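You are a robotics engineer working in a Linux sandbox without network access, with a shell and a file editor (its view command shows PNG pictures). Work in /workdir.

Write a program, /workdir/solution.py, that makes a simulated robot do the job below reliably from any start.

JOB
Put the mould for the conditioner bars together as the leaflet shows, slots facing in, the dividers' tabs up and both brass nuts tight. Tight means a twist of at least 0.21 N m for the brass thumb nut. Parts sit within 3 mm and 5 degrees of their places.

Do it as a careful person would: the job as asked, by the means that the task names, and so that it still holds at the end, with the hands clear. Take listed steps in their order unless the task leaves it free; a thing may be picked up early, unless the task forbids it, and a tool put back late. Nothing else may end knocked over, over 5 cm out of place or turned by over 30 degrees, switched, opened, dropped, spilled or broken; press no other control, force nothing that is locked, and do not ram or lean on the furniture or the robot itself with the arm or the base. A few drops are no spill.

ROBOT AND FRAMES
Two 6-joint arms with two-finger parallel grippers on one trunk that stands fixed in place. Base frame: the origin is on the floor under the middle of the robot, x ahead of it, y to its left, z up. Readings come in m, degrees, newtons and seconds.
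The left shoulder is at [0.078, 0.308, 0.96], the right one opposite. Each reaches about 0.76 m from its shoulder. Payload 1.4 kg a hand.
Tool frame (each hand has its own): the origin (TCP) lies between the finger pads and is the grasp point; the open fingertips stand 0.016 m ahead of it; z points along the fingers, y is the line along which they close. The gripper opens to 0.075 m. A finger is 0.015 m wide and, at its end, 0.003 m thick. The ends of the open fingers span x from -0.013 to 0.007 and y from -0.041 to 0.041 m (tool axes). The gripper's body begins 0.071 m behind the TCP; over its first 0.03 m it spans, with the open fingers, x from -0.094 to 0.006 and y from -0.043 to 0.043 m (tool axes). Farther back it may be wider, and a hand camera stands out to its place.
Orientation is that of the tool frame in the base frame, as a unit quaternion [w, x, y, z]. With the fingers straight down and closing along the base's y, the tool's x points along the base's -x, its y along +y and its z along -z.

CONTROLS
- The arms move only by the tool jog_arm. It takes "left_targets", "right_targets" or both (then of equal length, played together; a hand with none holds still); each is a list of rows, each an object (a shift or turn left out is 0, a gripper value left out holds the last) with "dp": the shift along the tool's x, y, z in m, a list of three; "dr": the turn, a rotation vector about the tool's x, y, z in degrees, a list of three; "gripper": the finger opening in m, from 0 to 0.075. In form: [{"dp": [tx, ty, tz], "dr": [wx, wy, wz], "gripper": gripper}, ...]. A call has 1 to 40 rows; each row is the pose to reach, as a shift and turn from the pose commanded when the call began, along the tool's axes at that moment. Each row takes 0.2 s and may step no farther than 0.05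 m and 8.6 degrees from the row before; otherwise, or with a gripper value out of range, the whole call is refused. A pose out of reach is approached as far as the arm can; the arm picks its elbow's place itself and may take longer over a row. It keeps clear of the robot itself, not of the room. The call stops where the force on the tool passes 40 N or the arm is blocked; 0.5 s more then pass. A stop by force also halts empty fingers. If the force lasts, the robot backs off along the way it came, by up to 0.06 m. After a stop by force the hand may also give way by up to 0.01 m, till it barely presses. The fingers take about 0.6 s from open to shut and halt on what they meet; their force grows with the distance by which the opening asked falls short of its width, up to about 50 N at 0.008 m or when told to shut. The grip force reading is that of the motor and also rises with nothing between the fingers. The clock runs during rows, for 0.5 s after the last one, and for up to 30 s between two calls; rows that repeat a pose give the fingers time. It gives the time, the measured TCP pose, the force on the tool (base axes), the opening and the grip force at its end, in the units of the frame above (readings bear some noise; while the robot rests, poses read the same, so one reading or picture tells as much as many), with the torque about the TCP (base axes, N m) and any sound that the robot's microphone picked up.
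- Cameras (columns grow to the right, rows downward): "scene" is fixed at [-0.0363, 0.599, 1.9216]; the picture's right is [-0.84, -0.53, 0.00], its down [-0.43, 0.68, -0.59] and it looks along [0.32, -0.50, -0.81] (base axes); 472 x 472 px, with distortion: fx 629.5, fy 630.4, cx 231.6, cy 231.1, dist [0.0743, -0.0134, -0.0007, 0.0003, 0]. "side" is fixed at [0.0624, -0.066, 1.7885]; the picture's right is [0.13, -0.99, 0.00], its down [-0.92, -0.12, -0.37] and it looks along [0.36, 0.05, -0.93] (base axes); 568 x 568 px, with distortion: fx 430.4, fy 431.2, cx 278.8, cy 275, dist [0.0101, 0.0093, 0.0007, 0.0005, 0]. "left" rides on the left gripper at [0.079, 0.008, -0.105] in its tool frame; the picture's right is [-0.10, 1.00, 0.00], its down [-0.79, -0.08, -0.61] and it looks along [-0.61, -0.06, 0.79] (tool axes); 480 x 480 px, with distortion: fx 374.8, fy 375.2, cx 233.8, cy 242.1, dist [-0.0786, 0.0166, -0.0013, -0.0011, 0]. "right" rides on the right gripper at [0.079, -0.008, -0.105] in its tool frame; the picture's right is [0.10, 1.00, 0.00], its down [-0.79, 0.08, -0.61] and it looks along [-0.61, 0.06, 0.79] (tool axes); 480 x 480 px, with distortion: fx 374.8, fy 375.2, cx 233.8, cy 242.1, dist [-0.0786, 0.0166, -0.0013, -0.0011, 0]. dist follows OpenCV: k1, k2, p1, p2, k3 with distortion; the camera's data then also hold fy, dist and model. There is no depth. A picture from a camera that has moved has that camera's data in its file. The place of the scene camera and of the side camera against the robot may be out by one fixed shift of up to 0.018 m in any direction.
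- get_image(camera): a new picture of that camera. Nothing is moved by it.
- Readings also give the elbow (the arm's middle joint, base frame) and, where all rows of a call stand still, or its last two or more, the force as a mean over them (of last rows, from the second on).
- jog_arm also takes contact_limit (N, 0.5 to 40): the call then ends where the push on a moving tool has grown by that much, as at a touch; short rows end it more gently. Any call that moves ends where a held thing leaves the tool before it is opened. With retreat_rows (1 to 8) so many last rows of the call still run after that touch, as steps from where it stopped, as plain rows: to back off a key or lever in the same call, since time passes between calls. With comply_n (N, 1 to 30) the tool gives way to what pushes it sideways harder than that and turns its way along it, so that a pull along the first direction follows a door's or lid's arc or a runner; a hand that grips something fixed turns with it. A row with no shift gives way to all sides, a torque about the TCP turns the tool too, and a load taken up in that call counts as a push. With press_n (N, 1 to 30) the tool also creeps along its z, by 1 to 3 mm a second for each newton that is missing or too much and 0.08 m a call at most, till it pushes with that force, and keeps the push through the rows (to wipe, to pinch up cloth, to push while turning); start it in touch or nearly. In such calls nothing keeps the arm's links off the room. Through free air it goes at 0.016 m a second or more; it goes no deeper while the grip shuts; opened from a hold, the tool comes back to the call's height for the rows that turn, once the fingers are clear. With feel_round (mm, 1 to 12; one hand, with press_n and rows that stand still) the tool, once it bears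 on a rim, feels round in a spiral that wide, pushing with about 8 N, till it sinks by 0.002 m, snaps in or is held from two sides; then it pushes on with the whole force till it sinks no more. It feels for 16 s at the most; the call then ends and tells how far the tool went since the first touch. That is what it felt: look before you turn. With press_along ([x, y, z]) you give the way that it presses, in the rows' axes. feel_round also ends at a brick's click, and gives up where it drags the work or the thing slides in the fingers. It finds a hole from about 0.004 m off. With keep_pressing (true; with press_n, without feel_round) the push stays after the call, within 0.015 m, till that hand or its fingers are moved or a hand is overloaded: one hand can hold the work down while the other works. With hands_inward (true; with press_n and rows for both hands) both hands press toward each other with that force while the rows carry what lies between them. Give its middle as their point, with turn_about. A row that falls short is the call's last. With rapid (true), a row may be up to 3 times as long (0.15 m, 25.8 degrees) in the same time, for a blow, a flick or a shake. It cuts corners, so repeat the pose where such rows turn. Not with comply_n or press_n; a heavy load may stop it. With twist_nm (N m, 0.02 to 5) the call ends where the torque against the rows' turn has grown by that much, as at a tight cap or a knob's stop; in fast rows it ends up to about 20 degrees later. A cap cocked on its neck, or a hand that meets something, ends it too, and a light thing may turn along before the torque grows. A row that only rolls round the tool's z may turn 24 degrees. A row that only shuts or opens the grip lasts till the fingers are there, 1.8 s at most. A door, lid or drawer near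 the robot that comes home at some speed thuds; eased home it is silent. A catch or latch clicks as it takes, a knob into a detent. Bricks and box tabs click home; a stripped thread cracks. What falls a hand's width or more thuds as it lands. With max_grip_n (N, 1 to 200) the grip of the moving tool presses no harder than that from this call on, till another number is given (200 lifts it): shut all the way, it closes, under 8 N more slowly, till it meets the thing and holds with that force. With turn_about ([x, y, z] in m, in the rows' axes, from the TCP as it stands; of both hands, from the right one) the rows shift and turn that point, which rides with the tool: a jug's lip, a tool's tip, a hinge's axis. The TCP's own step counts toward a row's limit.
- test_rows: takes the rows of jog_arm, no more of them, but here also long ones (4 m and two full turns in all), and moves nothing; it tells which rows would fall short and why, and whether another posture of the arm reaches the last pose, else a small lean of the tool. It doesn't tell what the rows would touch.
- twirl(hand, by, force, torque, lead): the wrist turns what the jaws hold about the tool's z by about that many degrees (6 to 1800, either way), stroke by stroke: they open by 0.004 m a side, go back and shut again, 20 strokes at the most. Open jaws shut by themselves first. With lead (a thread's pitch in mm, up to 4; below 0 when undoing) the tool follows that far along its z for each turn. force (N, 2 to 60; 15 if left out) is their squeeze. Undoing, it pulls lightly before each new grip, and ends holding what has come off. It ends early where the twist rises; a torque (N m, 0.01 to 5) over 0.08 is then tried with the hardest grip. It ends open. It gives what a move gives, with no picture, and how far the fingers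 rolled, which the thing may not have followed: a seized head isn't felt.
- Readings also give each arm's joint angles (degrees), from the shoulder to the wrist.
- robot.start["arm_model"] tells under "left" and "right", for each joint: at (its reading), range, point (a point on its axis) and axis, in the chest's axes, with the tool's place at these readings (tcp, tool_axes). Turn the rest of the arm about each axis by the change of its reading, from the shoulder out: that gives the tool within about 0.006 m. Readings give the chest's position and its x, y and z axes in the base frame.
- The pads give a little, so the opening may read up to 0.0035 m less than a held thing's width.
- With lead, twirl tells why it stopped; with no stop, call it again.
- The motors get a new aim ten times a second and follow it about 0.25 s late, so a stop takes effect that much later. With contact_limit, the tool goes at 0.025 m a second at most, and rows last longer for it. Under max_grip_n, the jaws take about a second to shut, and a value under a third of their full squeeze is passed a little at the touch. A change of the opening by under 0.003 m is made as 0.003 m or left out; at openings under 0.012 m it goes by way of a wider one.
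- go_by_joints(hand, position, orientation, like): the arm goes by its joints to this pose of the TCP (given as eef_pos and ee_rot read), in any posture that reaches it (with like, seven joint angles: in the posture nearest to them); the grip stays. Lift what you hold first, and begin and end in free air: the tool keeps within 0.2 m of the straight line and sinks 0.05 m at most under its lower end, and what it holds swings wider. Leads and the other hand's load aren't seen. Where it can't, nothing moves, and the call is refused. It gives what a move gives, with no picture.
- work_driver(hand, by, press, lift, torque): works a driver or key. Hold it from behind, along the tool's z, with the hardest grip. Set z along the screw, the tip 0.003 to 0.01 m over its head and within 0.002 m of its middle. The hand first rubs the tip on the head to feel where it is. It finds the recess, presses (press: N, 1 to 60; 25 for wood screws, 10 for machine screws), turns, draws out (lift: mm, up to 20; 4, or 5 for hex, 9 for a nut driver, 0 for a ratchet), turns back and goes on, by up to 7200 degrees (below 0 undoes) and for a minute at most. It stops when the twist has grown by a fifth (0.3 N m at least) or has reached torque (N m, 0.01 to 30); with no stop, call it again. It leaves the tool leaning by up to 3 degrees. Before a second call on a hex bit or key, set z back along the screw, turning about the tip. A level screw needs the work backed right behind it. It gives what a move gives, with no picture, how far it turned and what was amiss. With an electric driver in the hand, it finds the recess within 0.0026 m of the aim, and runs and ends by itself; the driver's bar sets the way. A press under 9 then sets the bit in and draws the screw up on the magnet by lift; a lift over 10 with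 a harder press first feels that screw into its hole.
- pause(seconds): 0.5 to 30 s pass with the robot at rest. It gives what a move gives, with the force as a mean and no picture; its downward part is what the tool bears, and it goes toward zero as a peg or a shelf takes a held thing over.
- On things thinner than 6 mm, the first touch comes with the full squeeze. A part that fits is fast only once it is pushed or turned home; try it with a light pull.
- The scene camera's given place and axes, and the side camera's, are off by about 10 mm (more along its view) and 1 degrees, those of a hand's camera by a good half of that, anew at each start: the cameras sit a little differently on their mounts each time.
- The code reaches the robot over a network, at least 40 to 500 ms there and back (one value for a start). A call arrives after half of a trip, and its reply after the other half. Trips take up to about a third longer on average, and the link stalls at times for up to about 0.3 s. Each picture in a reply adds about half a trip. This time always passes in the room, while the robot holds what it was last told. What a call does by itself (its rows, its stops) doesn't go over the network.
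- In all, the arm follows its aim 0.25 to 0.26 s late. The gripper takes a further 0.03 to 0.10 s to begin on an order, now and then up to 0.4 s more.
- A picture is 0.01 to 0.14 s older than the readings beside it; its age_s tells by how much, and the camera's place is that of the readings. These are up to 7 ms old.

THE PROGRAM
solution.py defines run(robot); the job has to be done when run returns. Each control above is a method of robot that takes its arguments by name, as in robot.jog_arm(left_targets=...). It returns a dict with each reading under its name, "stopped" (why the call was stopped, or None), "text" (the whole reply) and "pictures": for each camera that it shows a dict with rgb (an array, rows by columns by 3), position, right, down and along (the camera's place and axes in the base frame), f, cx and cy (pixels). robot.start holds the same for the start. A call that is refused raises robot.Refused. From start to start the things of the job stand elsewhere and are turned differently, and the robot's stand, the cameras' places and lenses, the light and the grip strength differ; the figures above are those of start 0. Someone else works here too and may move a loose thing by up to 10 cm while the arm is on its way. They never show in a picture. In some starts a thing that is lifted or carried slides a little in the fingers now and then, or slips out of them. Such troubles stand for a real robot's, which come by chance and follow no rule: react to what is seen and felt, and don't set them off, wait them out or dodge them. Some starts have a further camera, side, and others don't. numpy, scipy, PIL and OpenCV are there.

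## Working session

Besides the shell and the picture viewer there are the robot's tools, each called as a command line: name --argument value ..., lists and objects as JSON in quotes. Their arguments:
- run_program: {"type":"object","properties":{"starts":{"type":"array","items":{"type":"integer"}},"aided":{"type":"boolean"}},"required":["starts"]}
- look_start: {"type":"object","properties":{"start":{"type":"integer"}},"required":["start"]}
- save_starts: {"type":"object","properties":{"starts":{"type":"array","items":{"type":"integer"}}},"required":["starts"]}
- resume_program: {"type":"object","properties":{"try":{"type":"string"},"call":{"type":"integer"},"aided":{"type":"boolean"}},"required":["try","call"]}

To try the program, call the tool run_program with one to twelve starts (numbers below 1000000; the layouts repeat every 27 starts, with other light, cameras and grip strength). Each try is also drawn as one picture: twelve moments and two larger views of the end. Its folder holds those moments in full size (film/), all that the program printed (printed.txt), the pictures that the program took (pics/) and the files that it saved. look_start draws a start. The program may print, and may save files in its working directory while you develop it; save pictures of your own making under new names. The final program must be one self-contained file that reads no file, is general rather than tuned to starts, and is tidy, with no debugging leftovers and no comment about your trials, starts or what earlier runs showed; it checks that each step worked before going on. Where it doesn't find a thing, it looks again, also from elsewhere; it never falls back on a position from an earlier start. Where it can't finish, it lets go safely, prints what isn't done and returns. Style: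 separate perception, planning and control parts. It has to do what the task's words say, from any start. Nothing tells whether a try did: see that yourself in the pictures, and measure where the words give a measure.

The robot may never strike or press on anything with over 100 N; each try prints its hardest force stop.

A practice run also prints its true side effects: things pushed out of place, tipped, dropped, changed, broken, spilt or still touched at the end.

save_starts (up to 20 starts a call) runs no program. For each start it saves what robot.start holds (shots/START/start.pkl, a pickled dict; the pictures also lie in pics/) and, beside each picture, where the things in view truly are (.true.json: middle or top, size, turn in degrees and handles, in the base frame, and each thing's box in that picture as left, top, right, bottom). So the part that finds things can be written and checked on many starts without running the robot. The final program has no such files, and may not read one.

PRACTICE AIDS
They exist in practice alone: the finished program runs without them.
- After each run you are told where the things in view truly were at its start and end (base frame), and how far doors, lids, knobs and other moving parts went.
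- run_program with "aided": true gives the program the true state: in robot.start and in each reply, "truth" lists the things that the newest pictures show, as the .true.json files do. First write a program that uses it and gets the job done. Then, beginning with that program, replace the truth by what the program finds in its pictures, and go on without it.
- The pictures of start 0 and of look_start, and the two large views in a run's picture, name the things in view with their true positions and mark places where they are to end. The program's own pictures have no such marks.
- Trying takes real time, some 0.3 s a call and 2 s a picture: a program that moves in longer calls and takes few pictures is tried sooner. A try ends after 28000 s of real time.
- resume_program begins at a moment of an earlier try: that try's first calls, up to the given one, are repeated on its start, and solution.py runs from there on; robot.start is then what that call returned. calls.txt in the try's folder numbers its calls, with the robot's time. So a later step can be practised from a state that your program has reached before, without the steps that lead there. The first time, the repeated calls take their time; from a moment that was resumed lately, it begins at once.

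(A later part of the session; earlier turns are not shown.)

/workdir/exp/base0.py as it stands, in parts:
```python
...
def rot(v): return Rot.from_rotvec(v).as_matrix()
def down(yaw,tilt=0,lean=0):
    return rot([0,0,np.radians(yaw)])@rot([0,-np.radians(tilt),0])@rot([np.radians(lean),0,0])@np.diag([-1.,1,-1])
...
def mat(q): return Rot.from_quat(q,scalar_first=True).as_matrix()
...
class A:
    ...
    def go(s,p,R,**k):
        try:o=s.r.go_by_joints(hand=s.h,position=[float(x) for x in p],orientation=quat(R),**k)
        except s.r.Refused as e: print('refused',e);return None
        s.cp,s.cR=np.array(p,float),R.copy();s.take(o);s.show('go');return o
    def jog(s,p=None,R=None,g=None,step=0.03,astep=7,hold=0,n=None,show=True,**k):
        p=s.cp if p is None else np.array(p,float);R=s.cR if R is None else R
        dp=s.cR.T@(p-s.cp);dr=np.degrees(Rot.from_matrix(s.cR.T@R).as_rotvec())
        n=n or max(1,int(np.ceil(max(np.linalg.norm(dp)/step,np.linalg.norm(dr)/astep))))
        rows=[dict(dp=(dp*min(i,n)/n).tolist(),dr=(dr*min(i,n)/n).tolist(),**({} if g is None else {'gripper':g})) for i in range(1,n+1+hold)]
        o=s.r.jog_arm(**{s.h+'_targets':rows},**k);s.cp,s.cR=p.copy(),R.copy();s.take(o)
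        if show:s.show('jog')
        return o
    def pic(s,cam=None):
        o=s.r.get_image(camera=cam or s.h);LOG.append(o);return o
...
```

View /workdir/v/a.png

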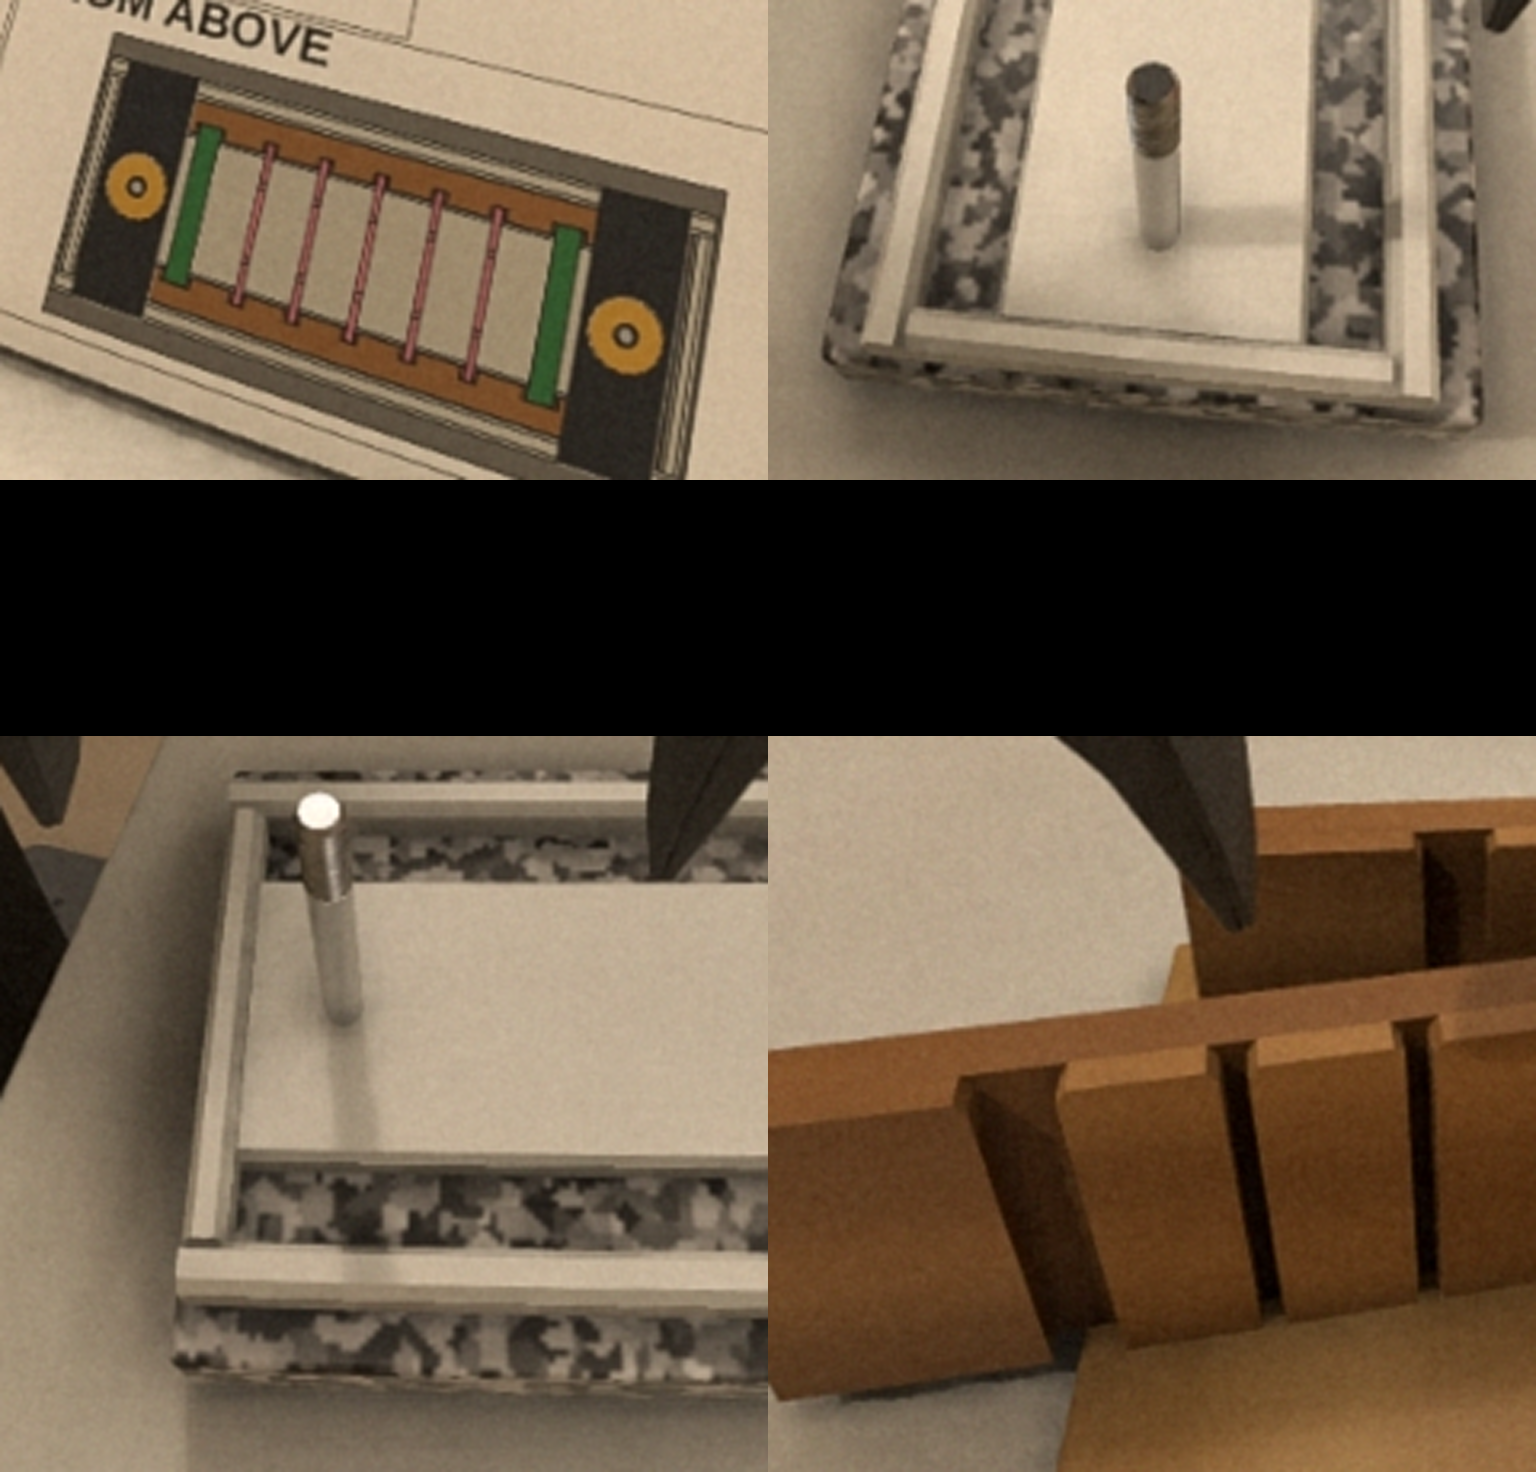

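```bash
cd /workdir; cat > exp/kin1.py <<'E'
class Kin:
    def __init__(s,hand):
        s.s=1. if hand=='right' else -1.; s.o=np.array([0.06,-0.3*s.s,0.96])
    def fk(s,q):
        q=np.radians(q)
        R=rot([0,0,s.s*q[0]]);p=s.o+R@[0.02,0,0]
        R=R@rot([0,q[1],0]);p=p+R@[0,0,0.264]
        R=R@rot([0,q[2]-np.pi/2,0]);p=p+R@[0.245,0,0.06]
        R=R@rot([0,q[3],0]);p=p+R@[0.074,0,0]
        R=R@rot([0,0,-s.s*(q[4]-np.pi/2)])@rot([s.s*q[5],0,0]);p=p+R@[0.1662,0,-0.044]
        return p,R@np.array([[0,0,1.],[0,1,0],[-1,0,0]])
    def ik(s,p,R):
        w=p-R@[0.044,0,0.1662]-s.o;a=np.arctan2(w[1],w[0]);Z=rot([0,0,-a]);w=Z@w;T=Z@R
        pitch=np.arctan2(-T[2,2],T[0,2]);phi=np.arcsin(T[1,2])
        x=w[0]-0.02-0.074*np.cos(pitch);z=w[2]+0.074*np.sin(pitch)
        l1,l2,b=0.264,np.hypot(.245,.06),np.arctan2(.06,.245)
        el=np.arccos(np.clip((x*x+z*z-l1*l1-l2*l2)/(2*l1*l2),-1,1))
        q2=np.arctan2(x,z)-np.arctan2(l2*np.sin(el),l1+l2*np.cos(el));q4=el+b
        M=(rot([0,pitch,0])@rot([0,0,phi])).T@T
        return np.degrees([s.s*a,q2,q4,pitch-q2-q4+np.pi/2,np.pi/2-s.s*phi,s.s*np.arctan2(M[2,1],M[1,1])])
E
cat > exp/e2.py <<'E'
def run(robot):
    L,R=A(robot,'left'),A(robot,'right');K=Kin('right');rng=np.random.default_rng(0)
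    R.go([0.47,-0.21,0.9],down(0,10));q0=K.ik(R.cp,R.cR);D=[]
    def step(q,pic=False,**k):
        o=R.jog(*K.fk(q),show=False,**k);d=dict(qc=q.copy(),o=o)
        if pic:d['pic']=R.pic()
        D.append(d)
    amp=np.array([2,2,2,5,5,5.])
    seq=np.r_[np.arange(0,1.01,.1),np.arange(.9,-1.01,-.1),np.arange(-.9,.51,.1)]
    for i,a in enumerate(seq): step(q0+amp*a*np.array([1,1,-1,1,1,1]),pic=i%2==0)
    for i in range(30): step(q0+amp*rng.uniform(-1,1,6),pic=i%2==0)
    for i in range(4): step(D[-1]['qc'],hold=5)
    for i in range(24):
        yaw=rng.uniform(-100,100);R.jog(np.array([0.49,-0.21,0.91])+rng.uniform(-1,1,3)*[.04,.04,.03],down(yaw,rng.uniform(0,20),rng.uniform(-15,15)),show=False)
        D.append(dict(qc=K.ik(R.cp,R.cR),o=R.o,pic=R.pic()))
    R.jog([0.457,-0.25,0.9],down(10))
    for g in (0.05,0.025,0.0):
        R.jog(g=g,hold=4);D.append(dict(qc=K.ik(R.cp,R.cR),o=R.o,pic=R.pic()))
    R.jog([0.457,-0.25,0.88],down(10),g=0.075,hold=4)
    R.jog([0.457,-0.2,0.86],down(10))
    R.jog([0.457,-0.2,0.80],down(10));R.pic()
    R.jog(g=0,hold=5);R.pic()
    for i in range(1,7):
        R.jog([0.457-0.01*i,-0.2+0.02*i,0.80],down(10),step=0.005)
        print([(t['centre'],t['yaw']) for t in R.pic('side')['truth'] if 'base' in t['name']] if isinstance(R.o['truth'],list) else R.pic('side')['truth'])
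    R.jog(g=0.075,hold=5);R.jog(R.cp+[0,0,0.1]);R.pic()
    pickle.dump(D,open('D.pkl','wb'))
E
cat exp/base0.py exp/kin1.py exp/e2.py > solution.py; python3 - <<'E'
exec(open('/workdir/solution.py').read())
G=pickle.load(open('/workdir/runs/004_start0/log.pkl','rb'))
print(type(G[3]['truth']),str(G[3]['truth'])[:300])
for o in G[::4]:
  if 'left_eef_pos' in o:
    for h in ('left','right'):
        K=Kin(h);q=np.array(o[h+'_joint angles'])[[0,1,3,4,5,6]];p,R=K.fk(q)
        print(h,(p-o[h+'_eef_pos'])*1e3,K.ik(np.array(o[h+'_eef_pos']),mat(o[h+'_ee_rot']))-q)
E
```

```text
<class 'list'> [{'name': 'mould base', 'centre': [0.46, -0.151, 0.787], 'size': [0.26, 0.124, 0.095], 'yaw': -167.0, 'tilt': 0, 'foot_top_z': [0.74, 0.835]}, {'name': 'slotted side', 'centre': [0.622, 0.123, 0.775], 'size': [0.24, 0.014, 0.055], 'yaw': -91.0, 'tilt': 0, 'foot_top_z': [0.748, 0.803]}, {'name': 'end
left [-0.0357  0.1532  0.0735] [ 0.0544  0.0023  0.0194 -0.0086  0.042   0.0423]
right [-0.0388 -0.2181 -0.1483] [ 0.0375  0.0355 -0.0637  0.0972 -0.0046  0.0099]
left [-0.0357  0.0532  0.0735] [ 0.0371  0.0116  0.0091 -0.0076  0.0421  0.025 ]
right [-0.1101  0.015  -0.1101] [ 0.0086 -0.0329  0.0187 -0.0349  0.0405  0.01  ]
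left [-0.0357  0.1532  0.0735] [ 0.0544  0.0023  0.0194 -0.0086  0.042   0.0423]
right [-0.3834 -0.2097 -0.1686] [ 0.0002  0.0126 -0.0658 -0.0014 -0.0173 -0.1387]
left [-0.0357  0.0532  0.0735] [ 0.0371  0.0116  0.0091 -0.0076  0.0421  0.025 ]
right [-0.0068 -0.1453 -0.3632] [ 0.0126  0.0886 -0.2288  0.1778 -0.0249 -0.0298]
left [-0.2448  0.0817 -0.0353] [-0.0437 -0.0396  0.0633 -0.118  -0.0897  0.042 ]
right [0.1062 0.4838 0.1787] [-0.0501  0.0201  0.0033 -0.0169  0.0352  0.0713]
left [-0.1217 -0.017   0.0549] [ 0.0153  0.0884 -0.1096  0.0891  0.0375 -0.0253]
right [0.3754 0.2738 0.4842] [-0.0303  0.0604 -0.0157  0.0659  0.0227 -0.0233]
```

run_program --starts '[9]' --aided true

```text
start 9: the program ran to its end; ended at 199 s after 195 calls; force stops 0; side effects: none; picture: runs/005_start9/film.png
truly, at the start (base frame, m): mould base middle [0.554, -0.221, 0.787], turned 167.0 degrees; slotted side middle [0.666, 0.134, 0.775], turned -85.0 degrees; end wall middle [0.637, -0.507, 0.771], turned -96.0 degrees; clamp bar middle [0.39, 0.204, 0.754], turned 132.0 degrees; slotted side middle [0.592, 0.175, 0.775], turned 100.0 degrees; end wall middle [0.63, -0.577, 0.771], turned -96.0 degrees; clamp bar middle [0.48, 0.131, 0.757], turned -85.0 degrees; pink divider middle [0.497, -0.453, 0.783], turned -96.0 degrees; pink divider middle [0.492, -0.502, 0.783], turned -96.0 degrees; pink divider middle [0.487, -0.552, 0.783], turned -96.0 degrees; pink divider middle [0.482, -0.602, 0.783], turned -96.0 degrees; pink divider middle [0.477, -0.652, 0.783], turned -96.0 degrees; brass thumb nut middle [0.472, 0.062, 0.758], turned -67.0 degrees; brass thumb nut middle [0.483, 0.185, 0.758], turned -4.0 degrees; parts board middle [0.547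, -0.558, 0.751], turned -96.0 degrees; folded teal t-shirt middle [0.604, 0.496, 0.769], turned -89.0 degrees
truly, at the end (base frame, m): mould base middle [0.489, -0.199, 0.787], turned 143.0 degrees; slotted side middle [0.666, 0.134, 0.775], turned -85.0 degrees; end wall middle [0.637, -0.507, 0.771], turned -96.0 degrees; clamp bar middle [0.39, 0.204, 0.754], turned 132.0 degrees; slotted side middle [0.592, 0.175, 0.775], turned 100.0 degrees; end wall middle [0.63, -0.577, 0.771], turned -96.0 degrees; clamp bar middle [0.48, 0.131, 0.757], turned -85.0 degrees; pink divider middle [0.497, -0.453, 0.783], turned -96.0 degrees; pink divider middle [0.492, -0.502, 0.783], turned -96.0 degrees; pink divider middle [0.487, -0.552, 0.783], turned -96.0 degrees; pink divider middle [0.482, -0.602, 0.783], turned -96.0 degrees; pink divider middle [0.477, -0.652, 0.783], turned -96.0 degrees; brass thumb nut middle [0.472, 0.062, 0.758], turned -67.0 degrees; brass thumb nut middle [0.483, 0.185, 0.758], turned -4.0 degrees; parts board middle [0.551, 0.123, 0.744], turned -85.0 degrees; folded teal t-shirt middle [0.604, 0.496, 0.769], turned -89.0 degrees
12.84] F [2.5 0.5 0.6] M [-0.07, 0.01, -0.05] w 0.0749 0.1 q [7.4, 41.6, 0.0, 71.8, 65.9, 89.7, -15.4] None
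jog right t180.0 p [ 0.4515 -0.2118  0.8591] err mm [ -5.5 -11.8  -0.9] deg [ 0.66 -0.98 14.24] F [2.2 0.6 0.8] M [-0.1, 0.01, 0.08] w 0.0749 0.0 q [13.6, 41.4, 0.0, 75.6, 62.0, 89.5, -10.5] None
jog right t181.1 p [ 0.4502 -0.2101  0.8021] err mm [ -6.8 -10.1   2.1] deg [ 0.63 -0.64 13.65] F [-0.3  0.9  0.5] M [-0.03, 0.01, 0.03] w 0.0749 0.1 q [13.8, 45.9, 0.0, 81.4, 52.0, 89.5, -9.8] None
jog right t183.6 p [ 0.4524 -0.2024  0.8006] err mm [-4.6 -2.4  0.6] deg [ 1.51 -1.48 13.79] F [-0.8  3.1  3.1] M [-0.43, -0.3, 0.1] w 0.0074 56.8 q [14.4, 45.9, 0.0, 81.6, 50.8, 88.7, -9.4] None
jog right t185.5 p [ 0.4506 -0.1991  0.8005] err mm [  3.6 -19.1   0.5] deg [ 0.75 -3.28 14.26] F [ 5.2 -1.5  4.2] M [0.27, 0.34, 0.19] w 0.007 56.8 q [15.3, 44.2, 0.0, 84.5, 48.0, 89.7, -8.9] None
[([0.554, -0.221, 0.787], 167.0)]
jog right t187.4 p [ 0.4494 -0.1974  0.8002] err mm [ 12.4 -37.4   0.2] deg [-0.92 -5.27 13.67] F [ 9.4 -7.6  4.5] M [0.85, 0.81, 0.21] w 0.0078 57.4 q [16.3, 42.7, 0.0, 87.3, 45.1, 91.7, -7.5] None
[([0.554, -0.221, 0.787], 167.0)]
jog right t189.3 p [ 0.4397 -0.1843  0.8007] err mm [ 12.7 -44.3   0.7] deg [-1.9  -5.93 12.27] F [ 8.7 -8.7  5.9] M [1.07, 0.44, -0.03] w 0.0078 57.2 q [18.7, 41.1, 0.0, 89.8, 43.7, 93.2, -3.7] None
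[([0.542, -0.217, 0.788], 162.0)]
jog right t191.2 p [ 0.4313 -0.1731  0.8028] err mm [ 14.3 -53.1   2.8] deg [-3.08 -6.96 11.12] F [  7.3 -10.1   3.1] M [1.05, 0.45, -0.1] w 0.0078 57.1 q [21.0, 39.6, 0.0, 92.0, 42.5, 94.9, -0.4] None
[([0.531, -0.214, 0.791], 157.0)]
jog right t193.1 p [ 0.4233 -0.1603  0.8046] err mm [ 16.3 -60.3   4.6] deg [-4.38 -7.99 10.32] F [  9.1 -11.8   5. ] M [1.06, 0.25, -0.2] w 0.0078 57.3 q [23.5, 38.5, 0.0, 93.5, 41.9, 96.7, 2.8] None
[([0.521, -0.208, 0.793], 153.0)]
jog right t195.1 p [ 0.4096 -0.1419  0.8054] err mm [ 12.6 -61.9   5.4] deg [-4.48 -8.12 10.21] F [  7.1 -12.1   2.9] M [1.18, 0.23, -0.23] w 0.0082 57.2 q [26.7, 37.5, 0.0, 94.9, 41.6, 97.1, 6.1] None
[([0.497, -0.199, 0.793], 144.0)]
jog right t197.6 p [ 0.3861 -0.1138  0.8018] err mm [-10.9 -33.8   1.8] deg [-1.61 -5.33 13.22] F [ 2.  -2.3  2.2] M [-0.05, 0.0, 0.03] w 0.0749 2.1 q [30.5, 37.7, 0.0, 95.5, 42.5, 93.6, 7.1] None
jog right t199.1 p [ 0.3714 -0.1086  0.885 ] err mm [-25.6 -28.6 -15. ] deg [ 0.31 -2.28 13.79] F [ 1.1 -1.  -1.1] M [0.02, -0.04, 0.06] w 0.0745 0.0 q [31.0, 30.8, 0.0, 86.7, 60.4, 90.7, 7.3] None
```

```bash
cd /workdir; python3 - <<'E'
exec(open('/workdir/solution.py').read())
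np.set_printoptions(precision=2)
D=pickle.load(open('runs/005_start9/D.pkl','rb'));K=Kin('right')
q0=D[0]['qc']
for i,d in enumerate(D):
    o=d['o'];q=np.array(o['right_joint angles'])[[0,1,3,4,5,6]]
    if i<47 and i%2: continue
    if 60<i<76: continue
    print(i,d['qc']-q0,q-q0,q-d['qc'],o['right_contact_force'],o['stopped'] or '',[l for l in o['text'].split('\n') if not l.startswith(('left_','right_','chest','time','right joints'))] or '')
E
```

```text
0 [0. 0. 0. 0. 0. 0.] [ 0.13 -0.83  0.63  0.78 -0.76 -0.59] [ 0.13 -0.83  0.63  0.78 -0.76 -0.59] [-3.4, -1.3, -0.1]  
2 [ 0.4  0.4 -0.4  1.   1.   1. ] [ 0.33 -0.73  0.43  0.78  0.14  0.11] [-0.07 -1.13  0.83 -0.22 -0.86 -0.89] [-4.4, -1.1, -0.3]  
4 [ 0.8  0.8 -0.8  2.   2.   2. ] [ 0.43 -0.53  0.23  1.18  1.14  1.21] [-0.37 -1.33  1.03 -0.82 -0.86 -0.79] [-4.3, -1.4, -0.8]  
6 [ 1.2  1.2 -1.2  3.   3.   3. ] [ 0.83 -0.23  0.03  2.08  2.14  2.11] [-0.37 -1.43  1.23 -0.92 -0.86 -0.89] [-4.0, -1.5, -1.0]  
8 [ 1.6  1.6 -1.6  4.   4.   4. ] [ 1.43  0.17 -0.37  3.08  3.34  3.31] [-0.17 -1.43  1.23 -0.92 -0.66 -0.69] [-4.5, -0.5, -1.4]  
10 [ 2.  2. -2.  5.  5.  5.] [ 1.63  0.67 -0.87  4.18  4.04  4.11] [-0.37 -1.33  1.13 -0.82 -0.96 -0.89] [-4.5, -1.5, -0.4]  
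12 [ 1.6  1.6 -1.6  4.   4.   4. ] [ 1.63  0.77 -0.97  4.28  4.04  4.11] [ 0.03 -0.83  0.63  0.28  0.04  0.11] [-0.4, 0.5, -0.3]  
14 [ 1.2  1.2 -1.2  3.   3.   3. ] [ 1.33  0.67 -0.97  3.48  3.84  3.71] [ 0.13 -0.53  0.23  0.48  0.84  0.71] [0.8, 1.1, 0.2]  
16 [ 0.8  0.8 -0.8  2.   2.   2. ] [ 1.13  0.67 -0.97  2.68  2.74  2.81] [ 0.33 -0.13 -0.17  0.68  0.74  0.81] [1.6, 0.1, 0.7]  
18 [ 0.4  0.4 -0.4  1.   1.   1. ] [ 0.83  0.67 -0.97  1.68  1.84  2.01] [ 0.43  0.27 -0.57  0.68  0.84  1.01] [0.9, 1.1, 1.1]  
20 [0. 0. 0. 0. 0. 0.] [ 0.33  0.67 -0.67  0.88  0.64  0.71] [ 0.33  0.67 -0.67  0.88  0.64  0.71] [2.1, 0.7, 1.5]  
22 [-0.4 -0.4  0.4 -1.  -1.  -1. ] [ 0.03  0.57  0.43 -0.52 -0.26 -0.19] [0.43 0.97 0.03 0.48 0.74 0.81] [3.3, 1.3, 0.8]  
24 [-0.8 -0.8  0.8 -2.  -2.  -2. ] [-0.27  0.57  0.43 -1.32 -1.06 -0.89] [ 0.53  1.37 -0.37  0.68  0.94  1.11] [3.5, 0.9, -0.1]  
26 [-1.2 -1.2  1.2 -3.  -3.  -3. ] [-0.77  0.27  0.83 -2.42 -1.96 -2.19] [ 0.43  1.47 -0.37  0.58  1.04  0.81] [3.9, 0.6, -0.7]  
28 [-1.6 -1.6  1.6 -4.  -4.  -4. ] [-1.07  0.17  0.83 -2.82 -2.96 -2.89] [ 0.53  1.77 -0.77  1.18  1.04  1.11] [3.2, 1.3, 0.0]  
30 [-2. -2.  2. -5. -5. -5.] [-1.37 -0.43  1.53 -4.32 -3.76 -3.89] [ 0.63  1.57 -0.47  0.68  1.24  1.11] [4.0, 1.2, 0.0]  
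32 [-1.6 -1.6  1.6 -4.  -4.  -4. ] [-1.37 -0.43  1.53 -4.32 -3.76 -3.89] [ 0.23  1.17 -0.07 -0.32  0.24  0.11] [1.1, 0.7, -0.6]  
34 [-1.2 -1.2  1.2 -3.  -3.  -3. ] [-1.27 -0.43  1.53 -3.72 -3.56 -3.59] [-0.07  0.77  0.33 -0.72 -0.56 -0.59] [0.5, -0.7, -1.7]  
36 [-0.8 -0.8  0.8 -2.  -2.  -2. ] [-0.97 -0.43  1.53 -3.12 -2.66 -2.69] [-0.17  0.37  0.73 -1.12 -0.66 -0.69] [0.7, -0.7, -1.2]  
38 [-0.4 -0.4  0.4 -1.  -1.  -1. ] [-0.57 -0.33  1.33 -1.72 -1.56 -1.59] [-0.17  0.07  0.93 -0.72 -0.56 -0.59] [-2.7, -0.8, -2.0]  
40 [ 0.  0.  0.  0.  0. -0.] [-0.37 -0.33  0.63 -0.72 -0.76 -0.99] [-0.37 -0.33  0.63 -0.72 -0.76 -0.99] [-2.7, -1.2, -0.8]  
42 [ 0.4  0.4 -0.4  1.   1.   1. ] [ 0.13 -0.33  0.43  0.08  0.14  0.11] [-0.27 -0.73  0.83 -0.92 -0.86 -0.89] [-1.8, -0.3, -1.5]  
44 [ 0.8  0.8 -0.8  2.   2.   2. ] [ 0.33 -0.33  0.43  0.68  1.14  1.21] [-0.47 -1.13  1.23 -1.32 -0.86 -0.79] [-1.0, -0.6, -0.5]  
46 [ 0.55 -0.92 -1.84 -4.83  3.13  4.13] [ 0.53 -0.33 -0.67 -3.52  2.44  3.21] [-0.02  0.59  1.17  1.32 -0.7  -0.92] [-0.9, 0.1, -1.5]  
47 [ 0.43  0.92  0.17  4.35  3.16 -4.97] [ 0.53 -0.23 -0.37  3.18  2.64 -3.69] [ 0.1  -1.15 -0.54 -1.17 -0.52  1.28] [0.1, 0.4, 1.2]  
48 [ 1.43 -1.87  0.92 -3.24  3.63  0.41] [ 1.33 -0.43  0.03 -1.82  2.84 -0.69] [-0.1   1.44 -0.89  1.43 -0.8  -1.11] [4.4, 1.7, 0.5]  
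49 [-0.8  -0.31 -1.89 -3.76  1.71  1.47] [-0.57 -0.23 -0.57 -3.12  2.54  0.61] [ 0.23  0.08  1.32  0.64  0.83 -0.87] [-0.9, -1.2, -1.2]  
50 [ 0.46 -0.47  1.99  4.81  1.86  1.5 ] [ 0.13 -0.33  1.93  3.28  2.44  0.91] [-0.33  0.14 -0.06 -1.53  0.58 -0.6 ] [2.0, 0.9, 0.5]  
51 [ 0.75 -0.44 -1.46  2.21  0.25 -1.9 ] [ 0.63 -0.33 -0.77  2.98  0.94 -0.99] [-0.12  0.12  0.69  0.77  0.68  0.9 ] [-1.6, 0.2, -1.3]  
52 [-0.06  1.56  1.74 -1.42  0.72 -1.78] [ 0.33  0.37  1.73 -0.72  1.04 -1.09] [ 0.39 -1.19 -0.    0.71  0.32  0.69] [-0.5, 1.0, -0.1]  
53 [ 0.38 -0.65 -0.43  3.9  -2.73  1.23] [ 0.53  0.47  0.23  2.68 -1.66  0.31] [ 0.15  1.12  0.67 -1.22  1.06 -0.93] [-1.3, -0.7, -1.6]  
54 [-1.66  1.33  1.15 -2.61  3.76 -4.41] [-1.47  0.57  0.03 -1.22  2.64 -3.19] [ 0.19 -0.76 -1.12  1.39 -1.13  1.22] [-0.6, 1.0, 1.3]  
55 [-0.66 -1.4  -0.2   2.96 -2.69 -4.48] [-0.97  0.47  0.03  1.98 -1.56 -3.89] [-0.32  1.87  0.23 -0.98  1.13  0.59] [0.8, 0.5, -1.0]  
56 [-0.38 -1.21 -1.64  0.8  -2.01  1.72] [-0.67  0.37 -0.87  1.68 -2.06  0.11] [-0.29  1.58  0.77  0.88 -0.05 -1.61] [0.0, -1.1, -1.5]  
57 [-1.2   1.77 -0.54 -3.95  1.29  4.27] [-0.97  0.77 -1.17 -2.72  0.24  3.31] [ 0.23 -1.   -0.63  1.23 -1.06 -0.97] [-1.9, -0.4, 1.4]  
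58 [-0.24  1.82 -0.   -0.75  1.2   4.95] [-0.67  0.97 -0.87 -1.52  0.64  4.21] [-0.43 -0.85 -0.87 -0.77 -0.57 -0.75] [0.2, -0.4, 0.1]  
59 [ 1.8  -0.16  1.03 -0.03  0.29  2.86] [ 1.63  0.87  0.03 -0.52  0.54  3.71] [-0.17  1.03 -1.   -0.49  0.24  0.85] [2.6, 1.3, 0.6]  
60 [-0.34  0.94  0.84  4.32 -3.85  2.29] [-0.17  0.97  0.43  2.88 -2.56  3.01] [ 0.17  0.03 -0.41 -1.44  1.29  0.72] [1.5, 0.8, 0.3]  
76 [1.52 1.25 0.67 4.58 4.26 2.48] [1.23 0.57 0.23 4.48 3.54 1.51] [-0.29 -0.68 -0.44 -0.1  -0.72 -0.98] [1.1, 0.1, 1.1]  
77 [1.52 1.25 0.67 4.58 4.26 2.48] [1.23 0.57 0.23 4.48 3.54 1.51] [-0.29 -0.68 -0.44 -0.1  -0.72 -0.98] [0.5, -0.3, 1.0]  
78 [1.52 1.25 0.67 4.58 4.26 2.48] [1.23 0.57 0.33 4.48 3.54 1.51] [-0.29 -0.68 -0.34 -0.1  -0.72 -0.98] [2.1, -0.5, 0.8]  
79 [1.52 1.25 0.67 4.58 4.26 2.48] [1.33 0.57 0.33 4.48 3.54 1.51] [-0.19 -0.68 -0.34 -0.1  -0.72 -0.98] [1.7, 0.9, 1.1]  
80 [ -1.29 -12.39  14.86  -8.39  -9.57 -70.96] [ -0.87 -10.93  14.33  -7.92  -8.26 -68.69] [ 0.42  1.47 -0.53  0.48  1.31  2.26] [4.2, 1.1, 0.7]  
81 [ -2.61  26.95 -51.09  30.18  -0.78  18.38] [ -2.37  23.17 -46.37  26.28  -1.36  16.21] [ 0.24 -3.78  4.72 -3.89 -0.58 -2.18] [-1.7, -0.5, 0.3]  
82 [  1.81   8.53 -16.14  15.97 -10.12  -2.61] [  1.83  10.27 -14.87  16.48  -9.06  -1.39] [0.02 1.75 1.27 0.51 1.06 1.21] [0.8, 0.5, -1.3]  
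83 [ -1.27  -3.59   8.08  -5.23 -14.47 -94.52] [ -0.87  -1.93   7.03  -3.92 -13.36 -92.19] [ 0.4   1.67 -1.05  1.32  1.1   2.32] [3.6, 1.5, 0.5]  
84 [  1.6   10.21 -13.23   3.06  -9.73 -13.75] [  1.33   9.07 -12.47   2.28 -10.26 -15.69] [-0.27 -1.14  0.76 -0.78 -0.54 -1.94] [-5.3, -1.4, -1.0]  
85 [ -8.91   7.31 -16.75  21.47   0.76  55.92] [ -8.67   9.27 -16.57  20.98   0.14  53.91] [ 0.24  1.96  0.18 -0.49 -0.62 -2.02] [0.0, -0.7, -0.6]  
86 [  5.28  -8.4    8.32  -9.6  -11.01 -65.91] [  5.03  -6.83   7.53  -8.72 -10.36 -64.49] [-0.25  1.57 -0.79  0.88  0.64  1.41] [4.0, 0.9, 1.5]  
87 [  2.11   8.64 -17.8   30.63   5.93  89.27] [  2.63   7.27 -16.57  27.98   7.54  84.81] [ 0.52 -1.37  1.23 -2.64  1.61 -4.47] [1.7, 0.8, 0.3]  ['right hand out of reach, approached as far as the arm can: row 23 (row 23: joint 4 at its end (1 is at the shoulder); short by 0.002 m and 4.0 degrees)']
88 [  0.1    5.65 -10.76   8.88 -13.99 -34.62] [  0.63   5.67  -9.37   7.88 -13.26 -35.79] [ 0.53  0.02  1.39 -1.    0.72 -1.18] [-0.8, 0.4, -1.1]  
89 [ -5.7  -10.27  10.71  -5.87   6.8   73.48] [-5.77 -8.73 10.13 -8.22  4.94 67.81] [-0.07  1.54 -0.58 -2.34 -1.86 -5.68] [2.5, 0.4, 0.5]  
90 [  2.02  11.23 -21.09  12.9   13.08  64.27] [  2.33   8.77 -17.07   7.68  11.44  62.31] [ 0.31 -2.46  4.02 -5.21 -1.65 -1.96] [-4.6, -1.1, -1.8]  
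91 [ -2.46  14.28 -30.87  17.37   0.02 -33.13] [ -1.67  12.87 -29.67  15.48   0.44 -34.09] [ 0.79 -1.4   1.2  -1.88  0.42 -0.97] [-5.9, -1.3, -2.1]  
92 [ -1.61  -3.19   4.79  -5.25 -18.84 -96.33] [ -1.27  -1.73   4.63  -4.52 -18.16 -97.79] [ 0.34  1.47 -0.16  0.73  0.67 -1.47] [3.1, 0.6, 0.9]  
93 [  4.64   2.62  -3.28  -7.42  -1.22 -35.84] [  4.73   0.37  -0.17  -9.82  -3.06 -40.49] [ 0.09 -2.25  3.12 -2.4  -1.84 -4.65] [-4.8, -1.7, -0.3]  
94 [  2.81  18.14 -27.08  23.1   14.4   32.23] [  3.53  15.57 -23.77  19.38  13.94  27.21] [ 0.72 -2.57  3.31 -3.71 -0.46 -5.02] [-6.6, -1.7, -0.4]  
95 [ -8.29  22.32 -43.47  29.96 -23.79 -58.9 ] [ -7.27  20.57 -42.17  27.78 -21.76 -58.39] [ 1.02 -1.75  1.3  -2.17  2.02  0.5 ] [-5.6, 0.8, -1.3]  
96 [  4.61  15.14 -34.57  29.11 -14.66 -64.63] [  5.73  15.07 -31.47  26.28 -15.16 -64.89] [ 1.11 -0.06  3.1  -2.83 -0.5  -0.27] [3.8, 2.4, 1.6]  
97 [  5.48  19.97 -39.26  33.98 -10.72 -77.9 ] [  6.03  15.27 -31.67  28.18 -11.26 -75.49] [ 0.55 -4.7   7.6  -5.8  -0.55  2.4 ] [-2.6, -0.9, -1.2]  
98 [  0.53  -2.22   7.18  -4.75  -0.19 -13.41] [  1.43  -2.33   9.53  -6.42  -0.76 -14.29] [ 0.9  -0.1   2.36 -1.67 -0.57 -0.89] [3.8, 1.7, 0.9]  
99 [-7.79 -2.42 -3.57 -0.3  -6.74  7.14] [-7.17 -3.53  1.83 -4.62 -5.66  6.31] [ 0.62 -1.11  5.41 -4.32  1.08 -0.83] [0.5, 0.4, -1.9]  
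100 [ -4.81  17.66 -35.31  33.47 -15.78 -85.69] [ -4.47  12.07 -26.27  27.08 -16.26 -82.69] [ 0.33 -5.59  9.04 -6.39 -0.49  3.  ] [-6.1, -0.8, -2.0]  
101 [  4.36  34.37 -62.41  35.02   1.73  -1.89] [  4.63  24.17 -44.37  23.98   1.04  -2.49] [  0.27 -10.19  18.04 -11.03  -0.69  -0.6 ] [-1.0, -0.4, 0.5]  
102 [  3.02  -3.06   8.19 -11.    -5.03 -46.16] [  3.93  -3.13  10.63 -12.32  -3.66 -42.99] [ 0.91 -0.07  2.44 -1.32  1.36  3.17] [3.0, 1.8, 0.1]  
103 [  1.8   33.91 -62.41  46.47  18.14  67.29] [  3.13  19.97 -36.97  27.78  17.84  53.51] [  1.33 -13.94  25.44 -18.69  -0.3  -13.78] [-6.5, -2.8, -1.8]  ['right hand out of reach, approached as far as the arm can: row 16 (row 16: joint 4 at its end (1 is at the shoulder); short by 0.003 m and 7.0 degrees)']
104 [ -4.51   5.9   -8.79  12.68  -2.06 -14.34] [ -4.57   6.77  -6.97   9.68  -2.36 -27.19] [ -0.06   0.87   1.82  -2.99  -0.3  -12.86] [2.5, 0.8, 0.5]  
105 [ -4.51   5.9   -8.79  12.68  -2.06 -14.34] [ -4.57   6.77  -6.97   9.68  -2.36 -27.19] [ -0.06   0.87   1.82  -2.99  -0.3  -12.86] [1.9, 0.4, -0.1]  
106 [ -4.51   5.9   -8.79  12.68  -2.06 -14.34] [ -4.57   6.77  -6.97   9.68  -2.36 -27.29] [ -0.06   0.87   1.82  -2.99  -0.3  -12.96] [1.0, 1.3, 0.0]  
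```

```bash
cd /workdir
cat > exp/sfm.py <<'E'
import cv2,numpy as np,pickle,scipy.sparse as sp,scipy.sparse.linalg as spl
from scipy.spatial.transform import Rotation as Rot
def Kd(p): return np.array([[p['f'],0,p['cx']],[0,p['fy'],p['cy']],[0,0,1]]),np.array(p['dist'],float)
def pose(p): return np.array(p['position'],float),Rot.from_matrix(np.c_[p['right'],p['down'],p['along']]).as_matrix()
def skew(v):
    z=np.zeros(len(v));return np.stack([z,-v[:,2],v[:,1],v[:,2],z,-v[:,0],-v[:,1],v[:,0],z],1).reshape(-1,3,3)
def sfm(pics,mask,pairs=None,nf=900):
    S=cv2.SIFT_create(nf,contrastThreshold=0.025);F=[]
    for p in pics:
        k,d=S.detectAndCompute(cv2.cvtColor(p['rgb'],cv2.COLOR_RGB2GRAY),mask if not callable(mask) else mask(p))
        u=np.array([x.pt for x in k])-0.25
        F.append((cv2.undistortPoints(u[:,None],*Kd(p))[:,0],d))
    par={}
    def find(a):
        while par.setdefault(a,a)!=a: par[a]=par[par[a]];a=par[a]
        return a
    B=cv2.BFMatcher();C=[pose(p) for p in pics];n=len(pics)
    for i in range(n):
        d=[np.linalg.norm(C[i][0]-C[j][0])+0.1*np.linalg.norm(C[i][1]-C[j][1]) if j!=i else 9 for j in range(n)]
        o=np.argsort(d);js=list(o[:4])+list(o[4:-1][::max(1,n//8)])
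        for j in js:
            m=[a for a,b in B.knnMatch(F[i][1],F[j][1],2) if a.distance<0.7*b.distance]
            if len(m)<15:continue
            a=F[i][0][[x.queryIdx for x in m]];b=F[j][0][[x.trainIdx for x in m]]
            E,inl=cv2.findEssentialMat(a,b,np.eye(3),cv2.RANSAC,0.999,1/375)
            if inl is None or inl.sum()<12:continue
            for x,k in zip(m,inl[:,0]):
                if k:par[find((i,x.queryIdx))]=find((j,x.trainIdx))
    T={}
    for a in list(par):T.setdefault(find(a),[]).append(a)
    X=[];obs=[]
    for t in T.values():
        cs=[a[0] for a in t]
        if len(set(cs))!=len(cs) or len(t)<3:continue
        M=np.zeros((3,3));b=np.zeros(3);ds=[]
        for i,k in t:
            d=C[i][1]@np.r_[F[i][0][k],1];d/=np.linalg.norm(d);P=np.eye(3)-np.outer(d,d);M+=P;b+=P@C[i][0];ds.append(d)
        if np.min(np.array(ds)@np.array(ds).T)>np.cos(0.15):continue
        x=np.linalg.solve(M,b)
        if not 0.6<x[2]<1.1:continue
        for i,k in t:obs.append((i,len(X),*F[i][0][k]))
        X.append(x)
    X=np.array(X);obs=np.array(obs);ci=obs[:,0].astype(int);pi=obs[:,1].astype(int);uv=obs[:,2:]
    c=np.array([a[0] for a in C]);R=np.array([a[1] for a in C]);c0=c.copy();R0=R.copy();m=len(X)
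    for it in range(40):
        d=X[pi]-c[ci];Y=np.einsum('nji,nj->ni',R[ci],d);r=(Y[:,:2]/Y[:,2:]-uv)*375
        e=np.linalg.norm(r,axis=1);s=max(0.5,10*0.7**it);w=1/np.sqrt(1+(e/s)**2)
        P=np.zeros((len(r),2,3));P[:,0,0]=P[:,1,1]=1/Y[:,2];P[:,:,2]=-Y[:,:2]/Y[:,2:]**2
        JX=375*P@R[ci].transpose(0,2,1);J=np.concatenate([-JX,JX@skew(d),JX],2)*w[:,None,None]
        cols=np.c_[ci[:,None]*6+np.arange(6),6*n+pi[:,None]*3+np.arange(3)]
        A=sp.csr_matrix((J.ravel(),(np.repeat(np.arange(2*len(r)),9),np.repeat(cols,2,0).ravel())),shape=(2*len(r),6*n+3*m))
        pw=np.r_[np.tile([1/.02**2]*3+[1/.2**2]*3,n),np.full(3*m,1e-0)]
        pr=np.r_[np.c_[c-c0,Rot.from_matrix(R@R0.transpose(0,2,1)).as_rotvec()].ravel(),np.zeros(3*m)]
        H=(A.T@A+sp.diags(pw)).tocsc();g=A.T@(r*w[:,None]).ravel()+pw*pr
        Hp=H[6*n:,6*n:].tobsr((3,3));Hi=sp.bsr_matrix((np.linalg.inv(Hp.data),Hp.indices,Hp.indptr),shape=Hp.shape).tocsr()
        W=H[:6*n,6*n:];dc=-np.linalg.solve((H[:6*n,:6*n]-W@Hi@W.T).toarray(),g[:6*n]-W@(Hi@g[6*n:]));dx=-Hi@(g[6*n:]+W.T@dc)
        dc=dc.reshape(n,6);c+=dc[:,:3];R=Rot.from_rotvec(dc[:,3:]).as_matrix()@R;X+=np.clip(dx.reshape(m,3),-.03,.03)
    cnt=np.bincount(ci[e<1],minlength=n)
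    print('pts',m,'obs',len(r),'med',np.median(e),'cnt',cnt)
    return c,R,X,cnt
E
python3 - <<'E'
import sys;sys.path.insert(0,'exp');from sfm import *
D=pickle.load(open('runs/005_start9/D.pkl','rb'));D=[d for d in D if 'pic' in d][:-3]
pics=[d['pic']['pictures']['right'] for d in D]
mx=np.percentile([p['rgb'].max(2) for p in pics[38:]],80,axis=0)
mask=cv2.erode((mx>90).astype('u1')*255,np.ones((9,9)));cv2.imwrite('v/a.png',mask)
pickle.dump(sfm(pics,mask),open('exp/sfm9.pkl','wb'))
E
```

```text
pts 890 obs 15529 med 0.17851734033003452 cnt [286 294 306 323 326 319 315 323 318 317 308 301 298 287 293 277 284 283
 298 291 301 311 308 319 291 309 283 302 290 326 275 278 281 256 297 321
 280 256  91 273 208 101 155 164 100  76 121 198 133 187  72 138 223  71
 109 110 202 249  95 187 105 123]
```

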